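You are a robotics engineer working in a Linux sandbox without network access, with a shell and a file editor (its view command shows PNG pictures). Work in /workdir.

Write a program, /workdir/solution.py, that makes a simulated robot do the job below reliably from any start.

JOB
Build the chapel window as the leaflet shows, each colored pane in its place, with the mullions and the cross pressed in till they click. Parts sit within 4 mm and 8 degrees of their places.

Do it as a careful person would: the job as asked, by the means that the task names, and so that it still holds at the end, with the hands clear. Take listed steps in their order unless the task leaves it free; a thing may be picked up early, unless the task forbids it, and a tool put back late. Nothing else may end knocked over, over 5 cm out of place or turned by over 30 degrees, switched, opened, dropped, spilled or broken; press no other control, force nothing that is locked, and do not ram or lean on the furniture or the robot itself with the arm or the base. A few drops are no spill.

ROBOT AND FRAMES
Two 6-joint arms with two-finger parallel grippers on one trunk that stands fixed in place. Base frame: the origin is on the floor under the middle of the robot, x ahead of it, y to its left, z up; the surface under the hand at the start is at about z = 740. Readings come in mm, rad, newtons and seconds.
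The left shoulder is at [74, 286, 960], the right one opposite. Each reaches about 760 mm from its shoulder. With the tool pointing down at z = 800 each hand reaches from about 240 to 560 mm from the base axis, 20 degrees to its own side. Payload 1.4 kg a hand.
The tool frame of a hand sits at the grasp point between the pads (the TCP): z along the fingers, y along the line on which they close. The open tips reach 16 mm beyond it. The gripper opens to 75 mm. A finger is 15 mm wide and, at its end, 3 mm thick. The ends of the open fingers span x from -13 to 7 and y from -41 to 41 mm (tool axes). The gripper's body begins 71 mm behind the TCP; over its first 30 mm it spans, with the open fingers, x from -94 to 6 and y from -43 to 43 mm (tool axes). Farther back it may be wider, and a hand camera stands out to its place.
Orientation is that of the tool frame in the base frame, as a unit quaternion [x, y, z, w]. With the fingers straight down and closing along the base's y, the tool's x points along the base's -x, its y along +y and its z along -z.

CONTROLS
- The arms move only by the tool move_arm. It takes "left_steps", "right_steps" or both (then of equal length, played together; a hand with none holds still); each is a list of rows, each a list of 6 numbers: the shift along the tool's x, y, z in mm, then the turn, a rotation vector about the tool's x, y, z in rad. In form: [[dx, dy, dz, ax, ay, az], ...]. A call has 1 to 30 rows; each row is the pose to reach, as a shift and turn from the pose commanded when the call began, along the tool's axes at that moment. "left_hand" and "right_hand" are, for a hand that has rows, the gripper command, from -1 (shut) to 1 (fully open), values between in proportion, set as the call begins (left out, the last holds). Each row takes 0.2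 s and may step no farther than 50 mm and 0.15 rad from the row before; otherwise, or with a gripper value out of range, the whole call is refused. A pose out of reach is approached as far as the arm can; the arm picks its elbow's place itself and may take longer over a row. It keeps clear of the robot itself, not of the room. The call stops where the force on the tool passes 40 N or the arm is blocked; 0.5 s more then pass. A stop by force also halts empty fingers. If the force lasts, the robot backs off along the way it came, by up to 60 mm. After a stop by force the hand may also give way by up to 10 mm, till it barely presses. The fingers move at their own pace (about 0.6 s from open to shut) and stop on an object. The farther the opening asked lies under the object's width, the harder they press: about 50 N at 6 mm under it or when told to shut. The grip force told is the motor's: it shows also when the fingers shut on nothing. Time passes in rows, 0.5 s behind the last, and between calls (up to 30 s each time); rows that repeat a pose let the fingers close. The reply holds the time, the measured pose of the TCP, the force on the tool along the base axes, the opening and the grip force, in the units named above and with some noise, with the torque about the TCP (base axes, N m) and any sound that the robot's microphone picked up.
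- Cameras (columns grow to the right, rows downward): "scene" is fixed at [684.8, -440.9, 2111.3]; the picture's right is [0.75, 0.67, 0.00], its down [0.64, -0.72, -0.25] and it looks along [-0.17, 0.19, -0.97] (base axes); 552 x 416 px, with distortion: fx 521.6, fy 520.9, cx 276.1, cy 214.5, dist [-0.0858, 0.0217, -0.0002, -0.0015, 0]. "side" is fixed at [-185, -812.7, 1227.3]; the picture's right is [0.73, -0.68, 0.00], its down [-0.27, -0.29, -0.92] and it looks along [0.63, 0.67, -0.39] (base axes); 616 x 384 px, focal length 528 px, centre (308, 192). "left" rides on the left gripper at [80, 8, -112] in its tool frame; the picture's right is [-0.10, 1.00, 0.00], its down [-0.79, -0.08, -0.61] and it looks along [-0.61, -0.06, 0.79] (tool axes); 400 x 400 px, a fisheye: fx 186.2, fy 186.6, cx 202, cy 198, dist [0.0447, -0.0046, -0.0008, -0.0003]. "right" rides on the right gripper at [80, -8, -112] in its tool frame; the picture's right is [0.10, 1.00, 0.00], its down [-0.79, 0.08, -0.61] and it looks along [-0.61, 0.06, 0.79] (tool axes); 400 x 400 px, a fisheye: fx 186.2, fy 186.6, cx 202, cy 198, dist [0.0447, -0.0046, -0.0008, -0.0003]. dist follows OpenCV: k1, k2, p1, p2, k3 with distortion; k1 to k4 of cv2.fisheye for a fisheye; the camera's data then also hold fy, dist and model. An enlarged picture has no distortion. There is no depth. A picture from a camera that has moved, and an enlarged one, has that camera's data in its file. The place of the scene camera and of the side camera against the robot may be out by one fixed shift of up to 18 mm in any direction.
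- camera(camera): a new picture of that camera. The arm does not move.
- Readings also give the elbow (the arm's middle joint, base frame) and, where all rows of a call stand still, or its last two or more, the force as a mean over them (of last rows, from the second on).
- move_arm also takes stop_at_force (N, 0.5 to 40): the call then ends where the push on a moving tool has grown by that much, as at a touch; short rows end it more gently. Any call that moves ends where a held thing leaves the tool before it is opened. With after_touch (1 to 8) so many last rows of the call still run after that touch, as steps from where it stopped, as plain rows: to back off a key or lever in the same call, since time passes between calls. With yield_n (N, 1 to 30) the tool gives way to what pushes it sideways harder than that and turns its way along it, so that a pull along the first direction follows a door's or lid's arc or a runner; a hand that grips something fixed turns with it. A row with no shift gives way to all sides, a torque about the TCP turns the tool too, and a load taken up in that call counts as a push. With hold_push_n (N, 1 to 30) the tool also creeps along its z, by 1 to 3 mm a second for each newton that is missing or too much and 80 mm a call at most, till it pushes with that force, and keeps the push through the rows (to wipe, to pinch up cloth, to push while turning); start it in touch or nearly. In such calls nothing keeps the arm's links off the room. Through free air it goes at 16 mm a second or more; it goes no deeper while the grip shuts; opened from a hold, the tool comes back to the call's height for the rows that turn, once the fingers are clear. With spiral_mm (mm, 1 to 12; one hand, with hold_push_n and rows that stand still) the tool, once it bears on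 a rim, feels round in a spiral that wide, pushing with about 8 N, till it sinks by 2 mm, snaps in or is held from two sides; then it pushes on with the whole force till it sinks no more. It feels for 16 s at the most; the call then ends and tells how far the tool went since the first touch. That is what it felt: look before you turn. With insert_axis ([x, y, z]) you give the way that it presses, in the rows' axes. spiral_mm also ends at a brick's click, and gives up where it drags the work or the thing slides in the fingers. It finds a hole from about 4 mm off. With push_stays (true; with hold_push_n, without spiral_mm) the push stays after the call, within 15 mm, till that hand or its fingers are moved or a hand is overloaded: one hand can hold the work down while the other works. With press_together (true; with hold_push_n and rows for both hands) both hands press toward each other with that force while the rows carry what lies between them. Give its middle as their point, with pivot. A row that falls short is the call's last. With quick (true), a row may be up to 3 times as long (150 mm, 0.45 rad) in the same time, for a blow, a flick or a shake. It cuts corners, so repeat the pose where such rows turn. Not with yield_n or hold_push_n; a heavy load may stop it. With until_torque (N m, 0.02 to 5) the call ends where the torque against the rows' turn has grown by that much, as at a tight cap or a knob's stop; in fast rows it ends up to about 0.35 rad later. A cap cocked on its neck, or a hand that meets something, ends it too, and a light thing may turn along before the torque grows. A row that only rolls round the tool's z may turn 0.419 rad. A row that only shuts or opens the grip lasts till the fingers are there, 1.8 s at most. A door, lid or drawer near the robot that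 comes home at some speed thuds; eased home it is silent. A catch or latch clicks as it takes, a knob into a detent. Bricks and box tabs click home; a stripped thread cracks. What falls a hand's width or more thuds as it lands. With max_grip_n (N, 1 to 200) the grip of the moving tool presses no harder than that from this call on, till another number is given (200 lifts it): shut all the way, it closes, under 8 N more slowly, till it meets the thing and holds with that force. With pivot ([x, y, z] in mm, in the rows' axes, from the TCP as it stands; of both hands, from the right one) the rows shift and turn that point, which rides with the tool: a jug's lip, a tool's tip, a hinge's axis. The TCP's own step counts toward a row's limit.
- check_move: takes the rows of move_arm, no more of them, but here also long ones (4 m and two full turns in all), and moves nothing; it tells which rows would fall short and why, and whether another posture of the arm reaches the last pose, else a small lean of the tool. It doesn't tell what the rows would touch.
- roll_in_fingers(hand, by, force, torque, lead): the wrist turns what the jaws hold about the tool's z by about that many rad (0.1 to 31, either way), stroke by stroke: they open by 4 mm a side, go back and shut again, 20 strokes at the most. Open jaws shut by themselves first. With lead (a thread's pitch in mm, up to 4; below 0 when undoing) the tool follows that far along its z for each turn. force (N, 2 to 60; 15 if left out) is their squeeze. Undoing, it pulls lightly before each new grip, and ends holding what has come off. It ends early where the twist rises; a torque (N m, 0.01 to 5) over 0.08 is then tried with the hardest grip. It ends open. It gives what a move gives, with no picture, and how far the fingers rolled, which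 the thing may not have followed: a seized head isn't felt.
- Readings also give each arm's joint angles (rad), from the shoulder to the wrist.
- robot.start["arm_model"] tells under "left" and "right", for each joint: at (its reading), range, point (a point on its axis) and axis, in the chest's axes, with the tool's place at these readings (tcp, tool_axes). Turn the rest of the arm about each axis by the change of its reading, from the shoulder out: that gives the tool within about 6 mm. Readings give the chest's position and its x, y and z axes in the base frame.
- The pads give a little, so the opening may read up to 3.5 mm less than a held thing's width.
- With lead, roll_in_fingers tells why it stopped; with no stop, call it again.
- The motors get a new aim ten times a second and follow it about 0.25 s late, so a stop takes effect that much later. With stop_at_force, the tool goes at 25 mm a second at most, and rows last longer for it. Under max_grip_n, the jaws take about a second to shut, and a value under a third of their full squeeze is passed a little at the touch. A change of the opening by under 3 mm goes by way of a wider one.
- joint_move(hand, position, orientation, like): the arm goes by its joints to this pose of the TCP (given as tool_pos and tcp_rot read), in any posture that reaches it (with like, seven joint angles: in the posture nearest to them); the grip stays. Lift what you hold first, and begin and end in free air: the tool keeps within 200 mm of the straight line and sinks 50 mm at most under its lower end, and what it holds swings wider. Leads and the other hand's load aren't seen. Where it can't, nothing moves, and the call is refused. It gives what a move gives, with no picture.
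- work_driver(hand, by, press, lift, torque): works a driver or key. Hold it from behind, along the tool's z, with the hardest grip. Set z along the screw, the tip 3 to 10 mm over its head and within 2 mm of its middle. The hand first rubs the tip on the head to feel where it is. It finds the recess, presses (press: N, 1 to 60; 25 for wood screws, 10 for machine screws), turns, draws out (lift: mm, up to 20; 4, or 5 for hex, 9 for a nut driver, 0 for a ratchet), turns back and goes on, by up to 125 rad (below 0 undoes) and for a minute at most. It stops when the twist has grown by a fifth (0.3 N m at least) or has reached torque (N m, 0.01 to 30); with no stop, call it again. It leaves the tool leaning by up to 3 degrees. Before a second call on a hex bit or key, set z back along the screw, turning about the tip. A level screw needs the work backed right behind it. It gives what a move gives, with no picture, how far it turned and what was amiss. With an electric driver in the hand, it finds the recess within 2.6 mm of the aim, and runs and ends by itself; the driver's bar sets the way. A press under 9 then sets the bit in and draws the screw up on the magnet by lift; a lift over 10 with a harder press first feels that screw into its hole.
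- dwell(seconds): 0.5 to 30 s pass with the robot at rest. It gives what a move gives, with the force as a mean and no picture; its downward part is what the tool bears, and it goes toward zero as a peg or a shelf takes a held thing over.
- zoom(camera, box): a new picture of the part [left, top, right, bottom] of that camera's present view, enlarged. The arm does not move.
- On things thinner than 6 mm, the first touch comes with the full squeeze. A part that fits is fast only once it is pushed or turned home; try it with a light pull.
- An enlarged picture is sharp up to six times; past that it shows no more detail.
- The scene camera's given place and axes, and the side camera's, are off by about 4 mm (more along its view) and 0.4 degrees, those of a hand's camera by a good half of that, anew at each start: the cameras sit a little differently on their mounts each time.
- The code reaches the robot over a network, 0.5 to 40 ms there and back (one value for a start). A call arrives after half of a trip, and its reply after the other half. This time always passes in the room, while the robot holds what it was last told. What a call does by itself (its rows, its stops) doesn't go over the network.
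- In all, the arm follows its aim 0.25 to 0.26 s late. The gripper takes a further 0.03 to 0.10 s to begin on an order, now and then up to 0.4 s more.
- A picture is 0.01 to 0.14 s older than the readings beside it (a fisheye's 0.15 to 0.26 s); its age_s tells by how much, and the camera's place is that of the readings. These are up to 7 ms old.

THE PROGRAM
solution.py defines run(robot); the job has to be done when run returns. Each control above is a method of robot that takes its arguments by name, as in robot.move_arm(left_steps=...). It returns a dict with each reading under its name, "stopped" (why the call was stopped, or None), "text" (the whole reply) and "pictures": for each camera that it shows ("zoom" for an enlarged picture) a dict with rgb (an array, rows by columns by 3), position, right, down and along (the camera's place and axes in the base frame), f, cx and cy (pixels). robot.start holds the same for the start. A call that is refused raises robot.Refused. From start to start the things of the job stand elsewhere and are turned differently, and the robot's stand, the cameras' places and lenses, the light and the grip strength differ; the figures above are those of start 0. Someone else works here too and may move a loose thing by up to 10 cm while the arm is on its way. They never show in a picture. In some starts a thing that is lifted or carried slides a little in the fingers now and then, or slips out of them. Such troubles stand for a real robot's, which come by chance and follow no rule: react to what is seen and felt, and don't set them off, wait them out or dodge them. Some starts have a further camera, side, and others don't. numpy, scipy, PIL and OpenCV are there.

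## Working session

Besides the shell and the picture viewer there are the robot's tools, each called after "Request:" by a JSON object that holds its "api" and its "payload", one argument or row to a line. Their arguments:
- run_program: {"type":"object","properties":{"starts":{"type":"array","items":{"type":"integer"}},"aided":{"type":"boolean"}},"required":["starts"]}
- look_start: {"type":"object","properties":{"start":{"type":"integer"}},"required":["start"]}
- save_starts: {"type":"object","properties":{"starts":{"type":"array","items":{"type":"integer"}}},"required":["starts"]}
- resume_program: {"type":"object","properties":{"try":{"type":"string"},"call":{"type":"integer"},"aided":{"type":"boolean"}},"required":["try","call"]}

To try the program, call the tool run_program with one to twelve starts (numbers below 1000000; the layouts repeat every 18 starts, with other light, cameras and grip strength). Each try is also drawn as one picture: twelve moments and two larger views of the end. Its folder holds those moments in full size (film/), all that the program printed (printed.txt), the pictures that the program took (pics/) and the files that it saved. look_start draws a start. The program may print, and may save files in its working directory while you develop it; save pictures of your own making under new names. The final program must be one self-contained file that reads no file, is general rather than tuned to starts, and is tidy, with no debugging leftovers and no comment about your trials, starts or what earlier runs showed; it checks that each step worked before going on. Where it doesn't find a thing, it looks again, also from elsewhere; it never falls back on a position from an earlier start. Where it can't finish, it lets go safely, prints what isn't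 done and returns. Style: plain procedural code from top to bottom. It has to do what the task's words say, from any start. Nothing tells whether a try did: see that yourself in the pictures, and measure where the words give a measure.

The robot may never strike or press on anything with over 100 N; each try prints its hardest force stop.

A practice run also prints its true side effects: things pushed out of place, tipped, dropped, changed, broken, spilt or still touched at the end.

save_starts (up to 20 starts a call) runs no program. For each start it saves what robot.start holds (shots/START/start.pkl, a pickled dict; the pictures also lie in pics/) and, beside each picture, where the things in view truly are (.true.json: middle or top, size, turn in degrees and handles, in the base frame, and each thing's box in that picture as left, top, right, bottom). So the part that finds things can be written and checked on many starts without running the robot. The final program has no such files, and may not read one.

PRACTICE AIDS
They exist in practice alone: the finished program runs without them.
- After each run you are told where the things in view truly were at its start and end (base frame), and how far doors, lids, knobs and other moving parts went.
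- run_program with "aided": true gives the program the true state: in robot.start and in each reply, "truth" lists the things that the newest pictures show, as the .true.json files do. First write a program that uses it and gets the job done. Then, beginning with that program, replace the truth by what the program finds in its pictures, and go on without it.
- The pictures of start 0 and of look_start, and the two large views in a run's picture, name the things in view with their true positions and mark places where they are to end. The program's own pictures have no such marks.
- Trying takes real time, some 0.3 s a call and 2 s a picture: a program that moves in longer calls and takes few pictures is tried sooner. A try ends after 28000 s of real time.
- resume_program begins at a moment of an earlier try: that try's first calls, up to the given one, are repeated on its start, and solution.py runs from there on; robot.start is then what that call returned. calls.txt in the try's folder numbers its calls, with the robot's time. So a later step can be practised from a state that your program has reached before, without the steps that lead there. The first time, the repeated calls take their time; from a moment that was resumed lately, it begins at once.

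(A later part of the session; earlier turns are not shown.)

```bash
cd /workdir; for d in runs/022*; do echo "#### $d"; grep -v 'fit#\|settle\|look \|checkpoint\| at \|closed\|cost' $d/dev.txt | cut -c1-150 | sed 's/  */ /g'; done
```

```text
#### runs/022_start0
[10 37s] plinth True
[12 45s] pane rack True
[12 45s] [1. 1. 0.66 0.96 0.99 0.76 1. 1. 0.69]
[16 61s] mullion rack True
[21 82s] gable True
[26 101s] holder True
[28 106s] light 1 True
[33 124s] light 2 True
[33 125s] light 1 right 38 tilt 24
[54 184s] over [0.37 0.11 1.94] [-0.1 -0.2 -0.4]
[64 211s] over [0.57 0.18 2.31] [ 4.5 2.4 -0.9]
[70 225s] placed light 1 [ 0.14 1.14 0.75 -0. 0.01 0. ] latched 0
[70 226s] light 2 right 38 tilt 24
[87 274s] over [-0.05 0.31 2.54] [-3.2 -2.5 -0.5]
[93 289s] placed light 2 [-0.67 -0.06 0.71 -0. -0.01 -0.01] latched 0
[93 289s] mullion 1 left 16 tilt 24
[116 363s] over [-0.14 -0.12 2.1 ] [ 2. -2. 0.]
[124 387s] over [0.52 0.27 2.18] [ 0.5 -0.6 -0.2]
[127 399s] down [-0.06 -1.77 1.34] [-1.8 2.5 -0.9]
[128 402s] !! move_arm snap None
[128 402s] push 2 [ 1.1 -1.8 2. ] 1
[129 407s] relaxed [ 0.7 -1.2 0.9] 1
[133 415s] placed mullion 1 [ 0.38 -0.14 -0.68 0.01 -0. 0. ] latched 1
[133 415s] mullion 2 left 16 tilt 32
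[160 491s] over [-1.46 -1.73 1.7 ] [ 2.2 -1.8 -0.9]
[163 502s] down [-0.71 -0.89 1.09] [ 0.7 -0.8 -0.3]
[164 506s] !! move_arm snap None
[164 506s] push 2 [-0.1 -1.2 1.4] 2
[165 510s] relaxed [ 2.8 -3.8 1.1] 2
[169 517s] placed mullion 2 [ 0.02 -0.06 -0.28 0.01 -0. -0.01] latched 2
[169 517s] mullion 3 left 16 tilt 48
[184 560s] over [0.48 0.21 2.01] [ 0.3 0.3 -1.1]
[187 570s] down [-0.13 -1.23 2.34] [-2.1 4.2 -0.8]
[188 573s] !! move_arm snap None
[188 573s] push 2 [ 0.1 -0.9 3. ] 3
[189 577s] relaxed [-2.8 2.5 -2.4] 3
[193 584s] placed mullion 3 [-0.08 -0.37 0.2 0.01 0. -0.01] latched 3
[193 584s] mullion 4 left 16 tilt 64
[214 643s] over [-0.55 -0.05 2.75] [ 0.1 0.5 -0.1]
[217 655s] down [-0.73 -1.2 2.55] [-2.7 5.5 -0.7]
[218 657s] !! move_arm snap None
[218 657s] push 2 [ 1.9 -4.2 1.9] 4
[219 661s] !! move_arm pop None
[219 661s] relaxed [ 2. -1.7 0.6] 3
[223 670s] placed mullion 4 [ 0.06 -0.57 0.17 0.02 -0. 0.01] latched 3
[223 670s] pane 4 right 56 tilt 40
[248 734s] over [-0.23 -0.09 1.87] [ 1.1 2.3 -0.5]
[252 742s] placed pane 4 [ 0. 0.13 -0.1 0. -0. -0.01] latched 3
[252 742s] reseat mullion 1 0.03636919089375746
[261 771s] push 2 [-0.3 -0.5 2. ] 3
[262 774s] push 4 [-0.4 -0.4 5.6] 3
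[263 777s] push 6 [-0.3 -0.9 6.9] 3
[264 780s] push 9 [-0.3 -0.1 10. ] 3
[265 783s] push 12 [-1.4 0.6 12.4] 3
[266 786s] push 16 [-0.6 0.2 15.6] 3
[267 790s] push 20 [ 1. -1.5 20.5] 3
[268 793s] push 24 [-3.2 1.5 23.7] 3
[269 799s] relaxed [-0.5 -0.6 -0.5] 3
[273 807s] placed mullion 1 [ 0.07 0.13 -1.15 -0.01 0. -0.01] latched 3
[273 807s] reseat mullion 2 0.039701313505053584
[283 835s] push 2 [-0.8 -1.4 0.9] 3
[284 839s] push 4 [0.1 0.7 4.2] 3
[285 844s] push 6 [-0.5 0.2 5.9] 3
[286 847s] push 9 [0.3 0.6 9. ] 3
[287 850s] push 12 [ 1. 1.1 12. ] 3
[288 853s] push 16 [ 1.8 1.4 15.5] 3
[289 857s] push 20 [-1.3 -0.2 18.7] 3
[290 860s] push 24 [-2.9 -1.9 21. ] 3
[291 865s] relaxed [0.1 0.9 0.8] 3
[295 873s] placed mullion 2 [-0.13 -0.25 0.99 0.01 0. 0. ] latched 3
[295 873s] pane 9 right 5 tilt 24
[319 943s] over [0.36 0.21 2.54] [-0.1 -0.4 -0.5]
[323 950s] placed pane 9 [ 0. -0. 0. 0. 0. -0.] latched 3
[323 950s] reseat mullion 2 0.03615028056389409
[324 955s] !! move_arm pop None
[325 956s] !! move_arm pop None
[331 968s] !! move_arm snap, pop None
[332 971s] push 2 [-1.7 0. 2.8] 1
[333 974s] push 4 [0.3 0.1 5.8] 1
[334 977s] push 6 [0.8 1.8 7.3] 1
[335 981s] push 9 [0.1 0.7 8.5] 1
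[336 984s] push 12 [ 0.6 1.6 12.5] 1
[337 988s] push 16 [ 1.1 1.6 16.2] 1
[338 991s] push 20 [ 1.5 2.3 19.6] 1
[339 995s] push 24 [-1.3 -2. 22.4] 1
[340 1001s] relaxed [2.9 2.4 2.5] 1
[344 1008s] placed mullion 2 [-0.13 -0.09 1.23 0. -0.02 0. ] latched 1
[344 1008s] reseat mullion 3 0.034906585039886584
[352 1024s] !! move_arm pop None
[353 1027s] !! move_arm snap None
[353 1027s] push 2 [-2.3 -1.4 0.9] 1
[354 1030s] push 4 [-1.5 0.5 3.7] 1
[355 1033s] push 6 [1.7 1.6 6.3] 1
[356 1037s] push 9 [-0.6 1.2 8.5] 1
[357 1040s] push 12 [ 0.3 0.6 13.1] 1
[358 1043s] push 16 [-0.8 0.3 15.9] 1
[359 1049s] push 20 [-0.7 -1.1 19.2] 1
[360 1052s] push 24 [-0.7 -0.4 21. ] 1
[361 1059s] relaxed [ 0.4 -0.3 0.5] 1
[365 1068s] placed mullion 3 [-0.34 0.05 -1.45 0. 0. 0.01] latched 1
[365 1068s] pane 2 right 56 tilt 24
[381 1105s] over [-0.42 0.11 1.29] [-2.3 -1. -1.3]
[385 1113s] placed pane 2 [ 0. -0.18 0.14 -0. 0. 0. ] latched 1
[385 1113s] reseat mullion 3 0.034906585039886584
[392 1127s] push 2 [-0.8 0.2 2.4] 1
[393 1131s] push 4 [-0.7 -0.8 4. ] 1
[394 1134s] push 6 [-0.4 0.7 5.5] 1
[395 1137s] push 9 [-0.7 0. 9.6] 1
[396 1140s] push 12 [-0.3 0.6 12.8] 1
[397 1143s] push 16 [-0.7 -0.4 15.8] 1
[398 1146s] push 20 [-0.6 -0.7 18.2] 1
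[399 1149s] push 24 [-1.1 -2. 21.7] 1
[400 1155s] relaxed [1.6 1.4 3.2] 1
[404 1165s] placed mullion 3 [-0.23 -0.12 1.05 0.01 0. 0.01] latched 1
[404 1165s] reseat mullion 4 0.034906585039886584
[410 1181s] !! move_arm snap None
[411 1185s] push 2 [ 0. -0.2 2.8] 2
[412 1189s] push 4 [-0.9 -0.2 4.3] 2
[413 1193s] push 6 [ 0.6 -0.5 7.1] 2
[414 1197s] push 9 [-0.2 -0.9 9.8] 2
[415 1201s] push 12 [ 1.7 0.9 13.2] 2
[416 1205s] push 16 [-0.9 0.2 16.5] 2
[417 1209s] push 20 [ 1.7 0.5 20. ] 2
[418 1213s] push 24 [-1.8 -0.4 21.9] 2
[419 1219s] relaxed [2.5 1.2 3.5] 2
[423 1228s] placed mullion 4 [ 0.03 -0.1 0.69 0. 0. 0.01] latched 2
[423 1228s] pane 7 right 56 tilt 40
[447 1290s] over [-0.11 0.22 0.75] [ 3.1 4.1 -0.6]
[451 1298s] placed pane 7 [-0.11 -1.46 2.32 -0.01 -0.04 -0.07] latched 2
[451 1298s] reseat mullion 1 0.03513824878426221
[462 1327s] !! move_arm snap None
[462 1327s] push 2 [ 1. -1.6 3.4] 3
[463 1330s] push 4 [-1.7 0.2 4. ] 3
[464 1333s] push 6 [-1.4 -0.1 7.1] 3
[465 1337s] push 9 [-2. 0.8 9.2] 3
[466 1341s] push 12 [-1.2 1.2 11.4] 3
[467 1344s] push 16 [-1. -0.2 14.3] 3
[468 1348s] push 20 [-1.5 1.1 18.9] 3
[469 1352s] push 24 [-1.4 1. 23. ] 3
[470 1359s] !! move_arm pop None
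[470 1359s] relaxed [-2.1 1. 0.3] 2
[474 1368s] placed mullion 1 [-0.12 0.09 -0.97 -0. -0.05 -0. ] latched 2
[474 1369s] reseat mullion 2 0.042090254961601625
[483 1399s] !! move_arm pop None
[484 1402s] !! move_arm snap None
[484 1402s] push 2 [-1. -0.9 0.4] 2
[485 1406s] push 4 [0.2 0.5 3.8] 2
[486 1410s] push 6 [-1.2 0.2 6.2] 2
[487 1414s] push 9 [-0.6 -0.2 9.3] 2
[488 1418s] push 12 [ 0.2 1.3 11.7] 2
[489 1422s] push 16 [ 1.3 1.4 16.3] 2
[490 1426s] push 20 [-1.2 0.7 20. ] 2
[491 1430s] push 24 [ 0.2 0.2 23.2] 2
[492 1437s] relaxed [3.9 2. 2.5] 2
[496 1445s] placed mullion 2 [-0.35 -0.08 0.68 0. 0. -0. ] latched 2
[496 1445s] pane 3 right 56 tilt 24
[515 1496s] over [-0.25 0.12 2.04] [-2. -2.9 -1.3]
[519 1504s] placed pane 3 [ 0. 0.51 0.32 0. 0. -0. ] latched 2
[519 1504s] reseat mullion 2 0.04140199258058944
[526 1522s] push 2 [-1.3 -0.6 1.4] 2
[527 1526s] push 4 [-0.4 0.3 4.5] 2
[528 1529s] push 6 [0.1 0.4 6.4] 2
[529 1533s] push 9 [-2. -0.1 9.2] 2
[530 1537s] push 12 [ 0.6 2. 13.3] 2
[531 1540s] push 16 [ 1.5 2.3 16.8] 2
[532 1545s] push 20 [-1.2 -1.2 18.9] 2
[533 1549s] push 24 [-1.3 -0.7 23.3] 2
[534 1555s] relaxed [2.7 3.3 5.2] 2
[538 1565s] placed mullion 2 [-0.27 -0.24 1.03 0. 0. 0. ] latched 2
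[538 1565s] reseat mullion 3 0.034906585039886584
[544 1581s] !! move_arm snap, pop None
[545 1584s] push 2 [-2.6 -3.3 1.2] 2
[546 1588s] push 4 [ 0.1 -0.6 4.1] 2
[547 1592s] push 6 [-1.6 -0.2 5.8] 2
[548 1596s] push 9 [-1.4 0.2 7.3] 2
[549 1600s] push 12 [ 0.2 0.7 12.8] 2
[550 1605s] push 16 [-2.9 -0.4 15.5] 2
[551 1609s] push 20 [-2.4 0. 19.8] 2
[552 1613s] push 24 [-1.8 -1.3 22.2] 2
[553 1620s] relaxed [1.6 2.3 1.5] 2
[557 1632s] placed mullion 3 [-0.43 0.11 1.26 0.01 0. 0.01] latched 2
[557 1632s] pane 6 right 56 tilt 24
[577 1688s] over [-0.36 -0.36 1.69] [-1.5 -1. -1.3]
[581 1696s] placed pane 6 [-0. -0.18 0.16 -0.01 0. -0. ] latched 2
[581 1696s] reseat mullion 3 0.034906585039886584
[588 1714s] push 2 [-1.7 -1.1 2. ] 2
[589 1718s] push 4 [-2.9 -2. 2.5] 2
[590 1722s] push 6 [-1.5 -0.9 5.2] 2
[591 1726s] push 9 [ 0.1 -0.7 9.3] 2
[592 1731s] push 12 [-2. 0.1 10.6] 2
[593 1735s] push 16 [-2.8 -0.6 15. ] 2
[594 1739s] push 20 [-1.2 -0.7 18.6] 2
[595 1744s] push 24 [-1.7 -0.8 22.5] 2
[596 1751s] relaxed [1.3 1.3 1. ] 2
[600 1763s] placed mullion 3 [-0.5 0.09 0.73 0. 0. 0. ] latched 2
[600 1763s] reseat mullion 4 0.034906585039886584
[607 1783s] push 2 [-1.7 -0.9 1. ] 2
[608 1788s] push 4 [-2.2 -1.3 3.1] 2
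[609 1792s] push 6 [-2.1 -0.6 5. ] 2
[610 1796s] push 9 [-0.1 0.6 9.5] 2
[611 1801s] push 12 [-2.2 -1.2 11.7] 2
[612 1805s] push 16 [ 0.1 -0.6 15.7] 2
[613 1809s] push 20 [-2.6 -0.8 19.1] 2
[614 1813s] push 24 [-1.1 -1.3 22.3] 2
[615 1820s] !! move_arm pop None
[615 1820s] relaxed [ 0.2 -0.9 0.8] 1
[619 1830s] placed mullion 4 [-0.16 -0.06 0.77 0. 0. 0. ] latched 1
[619 1830s] pane 1 right 56 tilt 40
[640 1894s] over [-0.62 -0.12 1.78] [-0.4 -0.6 -0.3]
[644 1902s] placed pane 1 [ 0. 0.51 1.17 -0. -0.01 -0.02] latched 1
[644 1902s] reseat mullion 1 0.3370521304000389
[655 1943s] !! move_arm snap None
[655 1943s] push 2 [-2.9 0.3 0.7] 2
[656 1948s] push 4 [0.3 0. 3.6] 2
[657 1952s] push 6 [-0.8 0.2 5.9] 2
[658 1957s] push 9 [ 1.2 -1.2 10.5] 2
[659 1961s] !! move_arm pop None
[659 1961s] push 12 [-0.7 0.6 12.1] 1
[660 1966s] push 16 [ 1.2 -2.5 15.6] 1
[661 1971s] push 20 [-0.8 -0.2 19.7] 1
[662 1976s] push 24 [-2.6 0.3 22. ] 1
[663 1984s] relaxed [ 0.6 -1.6 0.6] 1
[664 1986s] !! move_arm pop None
[667 1992s] placed mullion 1 [ 0.37 0.24 -0.49 0. -0.01 0. ] latched 0
[667 1992s] reseat mullion 2 0.324532925199433
[677 2024s] !! move_arm snap None
[678 2027s] push 2 [-4.4 -1.2 2. ] 1
[679 2031s] push 4 [-4.8 -3.1 3.6] 1
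[680 2034s] push 6 [-1.3 0. 6.4] 1
[681 2037s] push 9 [0.9 0.2 9.7] 1
[682 2041s] push 12 [-3.9 -2.5 11. ] 1
[683 2045s] push 16 [-2.8 -1.3 13.4] 1
[684 2049s] push 20 [-4.6 -1.5 18.2] 1
[685 2053s] push 24 [ 0.6 0. 22. ] 1
[686 2059s] relaxed [-0.7 -1. 0.2] 1
[690 2066s] placed mullion 2 [-0.15 0.28 -1.14 0. -0.01 -0.01] latched 1
[690 2066s] pane 5 right 56 tilt 24
[711 2114s] over [ 0.13 -0.38 3.02] [-0.1 0.1 0.4]
[715 2121s] placed pane 5 [-0.01 0.57 1.76 -0.01 -0. 0. ] latched 1
[715 2121s] reseat mullion 2 0.324532925199433
[728 2150s] push 2 [-1.4 -0.2 2.1] 1
[729 2153s] push 4 [-4.9 -2.7 1.7] 1
[730 2157s] push 6 [-3.5 -1.6 4.2] 1
[731 2161s] push 9 [-1.4 -1.5 8.6] 1
[732 2164s] push 12 [ 0. -1. 12.3] 1
[733 2169s] push 16 [-1.6 -0.8 14.8] 1
[734 2172s] push 20 [-2.2 -1.2 17.3] 1
[735 2176s] push 24 [-1.2 -0.6 22.3] 1
[736 2183s] relaxed [-2.5 -1. 0.3] 1
[740 2190s] placed mullion 2 [-0.17 0.42 -0.43 0. -0. -0.01] latched 1
[740 2190s] reseat mullion 3 0.18490658503988658
[747 2204s] !! move_arm snap None
[748 2208s] push 2 [-2.7 -0.2 1.1] 2
[749 2211s] push 4 [-5.3 -1.3 1.5] 2
[750 2215s] push 6 [-5.9 -2.1 3.5] 2
[751 2219s] push 9 [0.3 0.4 9. ] 2
[752 2222s] push 12 [ 1.1 0.8 13.3] 2
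[753 2226s] push 16 [-2.5 0. 14.3] 2
[754 2229s] push 20 [ 0.3 0.6 18.5] 2
[755 2233s] push 24 [-3.7 -1.5 21.5] 2
[756 2239s] relaxed [1.3 0.2 2.2] 2
[760 2247s] placed mullion 3 [ 0.29 -0.12 1.73 -0. 0.01 0.01] latched 2
[760 2247s] pane 8 right 5 tilt 24
[780 2306s] over [0.01 0.26 1.79] [-2.6 -0.6 -1.4]
[784 2313s] placed pane 8 [ 0.23 -2.06 0.05 0.02 0. 0.07] latched 2
[784 2313s] reseat mullion 3 0.18490658503988658
[793 2333s] push 2 [-2. -0.9 0.8] 2
[794 2336s] push 4 [-1.8 0. 3.3] 2
[795 2339s] push 6 [ 0.1 -0.3 6.1] 2
[796 2342s] push 9 [-0.3 0.2 8.7] 2
[797 2346s] push 12 [-0.9 -0.4 11.6] 2
[798 2349s] push 16 [-0.9 0. 14.1] 2
[799 2352s] push 20 [-1.2 0.1 18.1] 2
[800 2356s] push 24 [-1.5 -0.8 23. ] 2
[801 2361s] relaxed [-1.7 -1. -0.8] 2
[805 2368s] placed mullion 3 [ 0.04 -0.72 3.98 -0.01 0.01 -0.03] latched 2
[805 2368s] reseat mullion 4 0.18490658503988658
[813 2387s] !! move_arm snap None
[813 2387s] push 2 [-1.4 0.7 0.9] 3
[814 2390s] push 4 [-0.6 0.8 3.2] 3
[815 2394s] push 6 [-2.1 -0.4 3. ] 3
[816 2398s] push 9 [-0.2 0.4 8.5] 3
[817 2402s] push 12 [ 0.2 -0.1 10.2] 3
[818 2405s] !! move_arm pop None
[818 2405s] push 16 [ 0.2 0.8 15.5] 2
[819 2409s] push 20 [-0.6 0.4 18. ] 2
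[820 2413s] push 24 [-1.9 0.2 22.5] 2
[821 2420s] relaxed [-1. -0.2 1.5] 2
[822 2423s] !! move_arm pop, snap, pop None
[825 2429s] placed mullion 4 [ 0.47 -0.08 -0.69 0. 0.04 0. ] latched 1
[825 2429s] gable right 28 tilt 24
[848 2489s] over [-0.69 -0.51 2.83] [ 1.8 1.6 -1.2]
[850 2499s] !! move_arm pop None
[855 2514s] over [ 0.47 -0.38 1.61] [ 0.5 1.4 -1.5]
[865 2547s] over [0.26 0.19 1.98] [ 0.3 0.8 -1.6]
[871 2567s] placed gable [-0.89 -2.28 4.61 -0.02 -0.06 -0.01] latched 0
[871 2567s] reseat gable 0.1774050501602221
[873 2571s] TROUBLE gable is not in the plinth
[886 2602s] !! move_arm snap None
[887 2604s] confirm True
[887 2604s] Traceback (most recent call last):
 File "solution.py", line 1305, in run
 try: f(Spy(robot))
 ~^^^^^^^^^^^^
 File "solution.py", line 1342, in run
ValueError: min() iterable argument is empty

#### runs/022_start1
[10 38s] plinth True
[12 45s] pane rack True
[12 45s] [1. 0.69 0.77 0.77 0.99 0.73 1. 1. 0.76]
[16 60s] mullion rack True
[21 79s] gable True
[26 99s] holder True
[28 106s] light 1 True
[30 110s] light 2 True
[30 111s] light 1 left 38 tilt 24
[51 168s] over [0.12 0.37 1.49] [ 2.8 -1.8 -0.4]
[57 182s] placed light 1 [-0.68 -0.76 1.11 -0. -0.01 0. ] latched 0
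[57 182s] light 2 left 38 tilt 24
[74 233s] over [-0.4 0.49 2.18] [-1.3 0.6 -1.3]
[80 246s] placed light 2 [ 1. 0.02 1.1 -0. -0.01 0. ] latched 0
[80 246s] mullion 2 left 16 tilt 40
[103 325s] over [0.02 0.38 2.4 ] [-3.1 3. -1.9]
[106 336s] down [ 0.63 -1.74 0.99] [ 0.8 -1.5 0.5]
[107 339s] !! move_arm snap None
[107 339s] push 2 [-1.4 1.4 2.6] 1
[108 344s] relaxed [ 3.3 -2.3 0.6] 1
[112 351s] placed mullion 2 [-0.12 -0.06 0.22 0. 0. -0.01] latched 1
[112 352s] mullion 3 left 16 tilt 40
[131 412s] over [-0.19 -0.13 3.06] [ 4.3 -3.2 0.2]
[134 423s] down [-2.99 -3.99 12.94] [-1.2 -1.4 3.9]
[135 426s] push 2 [-0.1 -0.2 2.3] 1
[136 428s] !! move_arm snap None
[136 428s] push 4 [ 0.5 -0.2 1. ] 2
[137 432s] relaxed [ 1. -0.5 -0.9] 2
[141 440s] placed mullion 3 [ 0.06 0.63 0.57 0. 0. -0. ] latched 2
[141 440s] mullion 4 left 16 tilt 40
[161 502s] over [-0.58 0.32 2.07] [ 0.9 -0.9 0.1]
[172 535s] over [-0.35 -0.44 1.82] [ 0.2 0.1 -0.3]
[180 557s] over [0.09 0.06 1.95] [ 1.3 -0.3 0.2]
[183 568s] down [-0.04 -2.04 2. ] [-0.5 -0.9 -0.2]
[184 571s] !! move_arm snap None
[184 571s] push 2 [0. 0.5 2.8] 3
[185 575s] relaxed [-0.5 0.6 -1.3] 3
[189 584s] placed mullion 4 [-0.04 0.03 1.39 0. 0. -0. ] latched 3
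[189 584s] mullion 1 left 16 tilt 48
[205 632s] over [0.06 0.26 0.79] [ 0.3 1.1 -1. ]
[208 642s] down [-1.93 -1.24 2.92] [ 1.3 -0.8 0.4]
[209 645s] !! move_arm snap None
[209 645s] push 2 [-1.3 -0.2 -0.8] 4
[210 650s] relaxed [ 2.5 -1.9 -0.5] 4
[214 656s] placed mullion 1 [ 0.03 0.52 -0.13 0. 0. -0.01] latched 4
[214 657s] pane 4 right 56 tilt 48
[234 707s] over [0.02 0.24 1.64] [0. 0.4 0.4]
[238 714s] placed pane 4 [ 0. 0.23 1.44 -0.02 -0.01 -0.01] latched 4
[238 714s] pane 9 right 5 tilt 32
[259 773s] over [-0.37 -0.16 1.72] [-0.5 0.6 -0.2]
[263 782s] placed pane 9 [ 0. 0. 0. 0. 0. -0.] latched 4
[263 782s] pane 2 right 5 tilt 48
[271 804s] TROUBLE there is no free way for the right arm
[281 833s] pane 6 right 56 tilt 48
[301 889s] over [-0.29 -0.01 2.77] [-1.7 -1.6 -1.6]
[305 897s] placed pane 6 [ 0. 0.33 0.99 -0.01 0. -0. ] latched 4
[305 897s] pane 3 right 5 tilt 32
[337 971s] over [-0.99 0.32 0.48] [-2.4 -1.1 -1.6]
[338 973s] !! move_arm pop None
[341 978s] placed pane 3 [-0.13 -0.12 0.31 -0.01 -0. -0. ] latched 3
[341 979s] reseat mullion 3 0.31608245283245373
[352 1009s] push 2 [-0.5 -0.7 3.7] 3
[353 1013s] push 4 [ 0.3 -0.1 5. ] 3
[354 1016s] push 6 [-0.9 0. 6.7] 3
[355 1019s] push 9 [-2.4 2.6 8.6] 3
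[356 1022s] push 12 [-1. 0.5 11.7] 3
[357 1025s] push 16 [ 2.1 -0.7 16.6] 3
[358 1029s] !! move_arm None stopped in row 6 (left hand): the arm was blocked; the commanded pose is now the measured one
[358 1029s] TROUBLE the left arm stopped: stopped in row 6 (left hand): the arm was blocked; the commanded pose is now the measured one
[370 1074s] !! move_arm pop, pop, thud, thud, thud, thud None
[377 1107s] confirm False
[377 1107s] Traceback (most recent call last):
 File "solution.py", line 1305, in run
 try: f(Spy(robot))
 ~^^^^^^^^^^^^
 File "solution.py", line 1342, in run
ValueError: min() iterable argument is empty

#### runs/022_start11
[10 41s] plinth True
[12 50s] pane rack True
[12 50s] [1. 0.99 0.55 0.89 0.78 0.01 1. 1. 0.91]
[16 67s] mullion rack True
[21 87s] gable True
[26 108s] holder True
[28 116s] light 1 True
[30 120s] light 2 True
[30 122s] light 1 left 38 tilt 24
[48 175s] over [-0.12 -0.13 3.1 ] [-1.4 2.4 -1.1]
[56 197s] over [ 0.17 -0.38 1.98] [-1. 0.4 -0.5]
[62 211s] placed light 1 [ 0.31 -0.18 1.1 -0. -0. -0. ] latched 0
[62 212s] light 2 left 38 tilt 24
[83 274s] over [0.16 0.13 1.81] [ 0.5 -0.3 -1.5]
[89 288s] placed light 2 [ 0.57 -0.02 1.28 0. -0. 0.01] latched 0
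[89 288s] mullion 1 right 16 tilt 56
[114 368s] over [ 0.21 -0.16 2.28] [ 0.5 -0.7 -1.3]
[117 379s] down [ 1.31 -2.04 1.93] [-2.6 -0.9 0.9]
[118 381s] !! move_arm snap None
[118 381s] push 2 [-1.9 -0.3 1.7] 1
[119 385s] relaxed [ 0.4 0.7 -2.4] 1
[123 394s] placed mullion 1 [-0.14 -0.26 -0.4 0.02 0. -0.01] latched 1
[123 394s] mullion 3 left 18 tilt 40
[144 456s] over [-0.27 0.39 2.34] [-0.5 0.7 -0.5]
[147 467s] down [-2.26 1.23 1.5 ] [ 0. 1. -0.2]
[148 470s] !! move_arm snap None
[148 470s] push 2 [-0.1 -0.1 2.4] 2
[149 474s] relaxed [-1. 0.4 -1.8] 2
[153 482s] placed mullion 3 [-0.29 0.03 -0.41 -0. -0.01 -0.01] latched 2
[153 482s] mullion 4 left 16 tilt 32
[177 546s] over [-0. 0.09 1.84] [ 0.7 -2. 0.4]
[180 557s] down [-0.73 -0.5 1.34] [-0.5 1.2 0.6]
[181 560s] !! move_arm snap None
[181 560s] push 2 [ 2.8 -2.8 3.9] 3
[182 564s] relaxed [ 0.8 -0.9 0.4] 3
[186 571s] placed mullion 4 [-0.04 -0.44 -0.59 0.01 0. -0. ] latched 3
[186 571s] mullion 2 left 16 tilt 40
[204 615s] over [-0.39 -0.44 2.49] [ 0.8 -1.2 0.3]
[207 626s] down [-0.46 -0.1 1.22] [-0.1 -0.2 0.7]
[208 629s] !! move_arm snap None
[208 629s] push 2 [ 0.1 -0.5 2.3] 4
[209 632s] relaxed [ 0.8 -0.8 -0.6] 4
[213 639s] placed mullion 2 [ 0.23 0.03 0.02 0. -0. -0. ] latched 4
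[213 639s] pane 2 right 56 tilt 24
[236 698s] over [-0.42 -0.13 1.57] [ 0.2 0.9 -0.1]
[240 705s] placed pane 2 [ 0. -0.02 -0.7 0. 0. 0. ] latched 4
[240 705s] pane 9 right 56 tilt 24
[256 749s] over [-0.32 0.3 2.76] [ 0.7 -0.1 -0.6]
[260 756s] placed pane 9 [-0. -0.07 -1.84 0.01 0. 0. ] latched 4
[260 756s] pane 4 right 56 tilt 32
[281 813s] over [-0.29 0.32 1.48] [-1. -0.6 -0.8]
[285 822s] placed pane 4 [-0. 0.03 -1.1 0. 0. 0. ] latched 4
[285 822s] pane 6 right 56 tilt 24
[299 858s] over [ 0.45 -0.15 2.05] [1. 0.1 0. ]
[303 866s] placed pane 6 [-0. -0.43 -0.1 -0.01 -0. 0. ] latched 4
[303 866s] pane 3 right 56 tilt 24
[321 910s] over [-0.13 0.24 1.14] [-0.3 -1. -0.8]
[325 917s] placed pane 3 [-0. 0.19 0.97 -0. -0. 0. ] latched 4
[325 917s] pane 7 right 56 tilt 32
[345 966s] over [ 0.4 -0.54 2.2 ] [ 2.6 2.5 -0.5]
[349 973s] placed pane 7 [-0. -0.23 -0.02 -0.01 -0. -0. ] latched 4
[349 973s] pane 8 right 56 tilt 24
[365 1013s] over [-0.42 0.07 2.52] [-0.4 -1. -0.1]
[369 1020s] placed pane 8 [ 0. 0.19 0.01 0.01 -0.01 -0.01] latched 4
[369 1020s] pane 5 right 56 tilt 24
[385 1059s] !! move_arm pop None
[385 1059s] over [-0.11 0.2 0.99] [-2.3 0.1 -1.4]
[389 1067s] placed pane 5 [-0. 1.01 1.28 -0. -0. 0. ] latched 3
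[389 1067s] reseat mullion 3 0.36354922854463745
[396 1083s] !! move_arm pop None
[397 1086s] !! move_arm snap None
[397 1086s] push 2 [-0.5 0.3 1. ] 3
[398 1089s] push 4 [-0.9 1.1 4.1] 3
[399 1092s] push 6 [-1.9 -1. 5.2] 3
[400 1095s] push 9 [-2.5 0.1 8. ] 3
[401 1098s] push 12 [-2.8 -0.3 11.4] 3
[402 1101s] push 16 [-2.3 -0.3 16.5] 3
[403 1104s] push 20 [-1.2 0.5 19.9] 3
[404 1106s] push 24 [-2.3 0.2 22.7] 3
[405 1112s] !! move_arm pop None
[405 1112s] relaxed [ 1.2 0.8 -0.1] 2
[409 1120s] placed mullion 3 [ 0.17 0.86 3.74 0.01 -0. -0.05] latched 2
[409 1120s] reseat mullion 4 0.324532925199433
[416 1133s] !! move_arm snap None
[417 1136s] push 2 [-2. -0.8 2. ] 3
[418 1138s] push 4 [1.7 1.1 6.1] 3
[419 1141s] push 6 [-2.3 -0.9 5.9] 3
[420 1144s] push 9 [-1.5 0.1 8.7] 3
[421 1147s] push 12 [-0.8 -0.1 12. ] 3
[422 1150s] push 16 [-2.3 -0.8 15.6] 3
[423 1152s] push 20 [-0.3 -0.9 20.7] 3
[424 1155s] push 24 [-1.4 -1. 23. ] 3
[425 1160s] relaxed [0. 0.8 0.4] 3
[429 1168s] placed mullion 4 [ 0.32 0.48 0.71 0. 0. -0.01] latched 3
[429 1168s] pane 1 right 56 tilt 32
[447 1226s] over [ 0.25 -0.08 0.93] [ 1. -0.6 0.1]
[451 1236s] placed pane 1 [-0. 0.8 0.45 0.01 -0.01 -0. ] latched 3
[451 1236s] reseat mullion 4 0.324532925199433
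[459 1258s] !! move_arm pop None
[460 1262s] !! move_arm snap None
[460 1262s] push 2 [-2.2 -0.6 2.5] 3
[461 1266s] push 4 [-0.7 -1.1 4.7] 3
[462 1269s] push 6 [-3.6 -1.3 5.8] 3
[463 1272s] push 9 [-0.3 0.6 9.4] 3
[464 1276s] push 12 [-1.8 -0.4 11.9] 3
[465 1279s] push 16 [ 0. -0.6 15. ] 3
[466 1283s] push 20 [-0.7 0.4 19.2] 3
[467 1286s] push 24 [-0.6 0.4 23.6] 3
[468 1291s] relaxed [3.8 1.2 1. ] 3
[472 1299s] placed mullion 4 [ 0.35 0.33 -0.04 0. 0. -0.02] latched 3
[472 1299s] reseat mullion 2 0.18490658503988658
[482 1333s] push 2 [-0.2 -0.9 2.6] 3
[483 1336s] push 4 [ 2.3 -0.8 5.5] 3
[484 1339s] push 6 [ 0.9 -1.1 7. ] 3
[485 1342s] push 9 [0.2 0.3 9.4] 3
[486 1346s] push 12 [ 0. -0.1 13. ] 3
[487 1349s] push 16 [ 2.1 -0.4 18. ] 3
[488 1352s] push 20 [ 0.1 0.5 18.8] 3
[489 1356s] push 24 [-1.9 0.9 22.3] 3
[490 1363s] !! move_arm pop None
[490 1363s] relaxed [ 1.8 -0.9 0.4] 2
[494 1371s] placed mullion 2 [-0.3 -0.25 -0.17 -0. -0. 0. ] latched 2
[494 1371s] gable right 28 tilt 24
[513 1431s] over [ 0.23 -0.36 2.06] [ 0. -0.4 -2.3]
[515 1437s] !! move_arm pop None
[519 1445s] placed gable [ 1.49 0.16 0.53 -0.02 -0. -0. ] latched 1
[519 1445s] reseat gable 0.17453292519943298
[526 1460s] push 2 [0.6 0.4 2.1] 1
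[527 1463s] push 4 [-0.3 -1.1 4.3] 1
[528 1467s] push 6 [0.3 1.3 7.2] 1
[529 1471s] push 9 [0.4 0.7 8. ] 1
[530 1474s] !! move_arm snap None
[530 1474s] push 12 [ 0.2 0. 11. ] 2
[531 1478s] push 16 [-0.2 0.5 16. ] 2
[532 1483s] push 20 [-0.2 0.6 18.8] 2
[533 1488s] !! move_arm snap None
[533 1488s] push 24 [-0.7 -0.8 20.8] 3
[534 1494s] !! move_arm pop, pop None
[534 1494s] relaxed [-0.2 -0.4 0. ] 1
[538 1501s] placed gable [ 0.86 -0.55 0.2 -0.02 0. 0. ] latched 1
[538 1501s] cross right 38 tilt 32
[560 1555s] over [0.07 0.17 1.84] [0.5 1.2 0.7]
[562 1563s] !! move_arm pop None
[563 1570s] down [-0.46 0.16 2.65] [-0.3 -0.6 -0.8]
[564 1574s] !! move_arm snap None
[564 1574s] push 2 [2. 0.5 2.3] 1
[565 1579s] push 4 [-0.7 -0.2 2.2] 1
[566 1583s] push 6 [0.1 0.2 5.1] 1
[567 1586s] !! move_arm snap, snap None
[567 1586s] push 9 [-1.3 -0.1 7.7] 3
[568 1590s] !! move_arm pop, pop, snap None
[568 1590s] push 12 [-1.2 -0.9 11.1] 2
[569 1595s] push 16 [-2.7 -2.3 12.6] 2
[570 1599s] !! move_arm pop None
[570 1599s] push 20 [-0.1 -0.3 18.2] 1
[571 1604s] push 24 [ 0.6 -0.2 23.5] 1
[572 1611s] !! move_arm snap None
[572 1611s] relaxed [-0.3 0.5 0.4] 2
[576 1620s] placed cross [ 0.25 0.64 1.05 -0. -0. 0.01] latched 2
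[576 1620s] reseat cross 0.32235439732938687
[582 1635s] !! move_arm pop, snap None
[583 1639s] push 2 [2.5 0.9 1.9] 2
[584 1643s] !! move_arm pop None
[584 1643s] push 4 [1.3 0.6 4.5] 1
[585 1646s] push 6 [1.2 0.9 6.9] 1
[586 1650s] !! move_arm snap None
[586 1650s] push 9 [1.2 0.3 9.5] 2
[587 1654s] !! move_arm pop, snap None
[587 1654s] push 12 [-0.2 -0.4 11.5] 2
[588 1658s] !! move_arm snap, pop, snap None
[588 1658s] push 16 [-0.4 -0.6 16.1] 3
[589 1662s] !! move_arm pop, pop None
[589 1662s] push 20 [-0.3 0.1 19.6] 1
[590 1666s] push 24 [-0.2 1.7 21.1] 1
[591 1674s] relaxed [-1.1 -0.3 1. ] 1
[595 1684s] placed cross [ 0.14 0.69 0.79 -0. -0. 0.01] latched 1
[595 1684s] reseat cross 0.3259098266704284
[601 1700s] push 2 [-0.5 0.7 1.8] 1
[602 1703s] push 4 [2. 0.7 4.3] 1
[603 1707s] !! move_arm snap None
[603 1707s] push 6 [2.1 1.6 8.2] 2
[604 1712s] !! move_arm pop, snap None
[604 1712s] push 9 [-2.2 -0.7 8.3] 2
[605 1716s] !! move_arm pop, snap None
[605 1716s] push 12 [ 0.9 0.9 13.5] 2
[606 1721s] !! move_arm pop None
[606 1721s] push 16 [-2.3 -1.6 13.7] 1
[607 1725s] push 20 [-0.8 -0.8 20.5] 1
[608 1730s] push 24 [-0.8 0. 21.2] 1
[609 1739s] relaxed [-0.1 0.6 0.4] 1
[613 1748s] placed cross [-0.51 0.34 0.38 -0. 0. 0.02] latched 1
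[616 1758s] END latched 1
#### runs/022_start13
[10 37s] plinth True
[12 44s] pane rack True
[12 44s] [0.93 0.9 0.84 0.88 0.95 0.78 1. 1. 1. ]
[16 59s] mullion rack True
[21 79s] gable True
[26 100s] holder True
[28 110s] light 1 True
[30 116s] light 2 True
[30 117s] light 1 left 38 tilt 24
[56 190s] over [-0.27 0.01 0.01] [-0.7 0.8 0.2]
[62 204s] placed light 1 [-0.18 0.76 1.07 -0. -0. -0. ] latched 0
[62 204s] light 2 left 38 tilt 40
[85 284s] over [-0.15 0.14 1.58] [ 0.5 -0.8 0.4]
[91 300s] over [-0.11 0.04 2.3 ] [-1. 1.7 -0.3]
[99 320s] over [-0.1 0.32 1.51] [ 1.3 -1.9 0.1]
[105 334s] placed light 2 [-1.16 -0.63 0.91 0.01 -0. -0. ] latched 0
[105 335s] mullion 1 left 16 tilt 24
[122 385s] over [ 0.28 -0.06 1.28] [-1.7 1.2 -1.5]
[125 395s] down [ 1.08 -1.45 1.42] [ 2.8 -1.9 3. ]
[126 399s] !! move_arm snap None
[126 399s] push 2 [-2.7 2.5 1.1] 1
[127 404s] !! move_arm pop None
[127 404s] relaxed [-0.6 0.9 -0.2] 0
[131 411s] placed mullion 1 [ 0.18 0.22 0.47 0. -0. -0.01] latched 0
[131 412s] mullion 2 left 16 tilt 32
[149 465s] over [ 0.09 -0.02 2.13] [ 1.3 -2.2 -0.1]
[152 477s] down [-0.34 0.38 1.17] [-1.8 0.7 -1.3]
[153 480s] !! move_arm snap None
[153 480s] push 2 [-3.7 2.1 -1.2] 1
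[154 483s] push 4 [-1.3 1.2 3.1] 1
[155 486s] push 6 [-2.3 1.4 4.6] 1
[156 490s] push 9 [-1.7 2.3 7.6] 1
[157 493s] push 12 [ 0. 0.1 12.1] 1
[158 496s] push 16 [-1.7 1.2 14.7] 1
[159 499s] push 20 [ 1.5 -1.1 18.9] 1
[160 503s] push 24 [ 2.2 -2.6 22.3] 1
[161 508s] relaxed [-0.2 -0.7 0. ] 1
[165 515s] placed mullion 2 [ 0.15 0.83 1.41 -0. 0. -0.01] latched 1
[165 516s] mullion 3 left 16 tilt 40
[187 576s] over [-0.02 0.07 1.81] [ 1.7 -4.3 0.4]
[190 587s] down [-0.51 0.01 5.18] [ 0.7 -0.4 0.1]
[191 590s] push 2 [-0.7 0.7 -0.4] 1
[192 593s] !! move_arm snap None
[192 593s] push 4 [-1.3 2.3 1. ] 2
[193 597s] push 6 [-0.8 1.2 5.7] 2
[194 600s] push 9 [ 0.4 -2.3 10.2] 2
[195 603s] push 12 [-1.5 0.8 11.7] 2
[196 606s] push 16 [-1.5 2.2 14.6] 2
[197 610s] push 20 [-2.1 1.3 18.3] 2
[198 613s] push 24 [-1.6 2.8 21.4] 2
[199 619s] relaxed [ 0.5 -0.9 0.6] 2
[203 628s] placed mullion 3 [-0.25 0.31 0.72 -0. 0. -0.01] latched 2
[203 628s] mullion 4 left 16 tilt 56
[223 690s] over [ 0.12 -0.05 0.88] [ 0.8 -1.1 -0.6]
[236 724s] over [-0.48 -0.45 4.06] [-0.3 1.9 0.3]
[239 735s] !! move_arm snap None
[239 735s] down [ 0.35 0.53 -0.04] [-2.2 3.4 -0.4]
[240 737s] push 2 [-1.5 4.5 0.6] 3
[241 740s] push 4 [-1.8 4.1 3.5] 3
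[242 743s] push 6 [-1.2 2.8 6.6] 3
[243 747s] push 9 [-3.2 6.2 7.6] 3
[244 750s] push 12 [-1.3 1.3 12.6] 3
[245 754s] push 16 [-4.3 8.4 12.4] 3
[246 758s] !! move_arm None stopped in row 6 (left hand): the arm was blocked; the commanded pose is now the measured one
[246 758s] TROUBLE the left arm stopped: stopped in row 6 (left hand): the arm was blocked; the commanded pose is now the measured one
```

```bash
cd /workdir && ls && wc -l src/*.py hooks.py e3.py && ls runs | tail -20
```

```text
__pycache__
a.txt
a1.py
b.txt
build.py
c0.py
dev.py
e1.py
e2.py
e3.py
e5.py
ed.py
hooks.py
k0.py
kin.py
lay.py
lib.py
mont.py
off.py
pics
plot.py
reach.py
rect.py
runs
shots
solution.py
src
stands.pkl
start0
summ.py
t1.py
t10.py
t11.py
t12.py
t13.py
t14.py
t15.py
t16.py
t17.py
t18.py
t19.py
t2.py
t20.py
t21.py
t3.py
t4.py
t5.py
t6.py
t7.py
t8.py
t9.py
v
vf.py
  136 src/p1_arm.py
  129 src/p2_shapes.py
  321 src/p3_vision.py
  155 src/p4_move.py
  163 src/p5_plan.py
  202 src/p6_look.py
  154 src/p7_job.py
   63 hooks.py
   39 e3.py
 1362 total
011_start4
011_start9
012_start0
012_start4
013_start0
013_start4
014_start4
015_start0
015_start5
016_start0
016_start5
017_start0
017_start7
018_start7
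019_start7
021_start4
022_start0
022_start1
022_start11
022_start13
```

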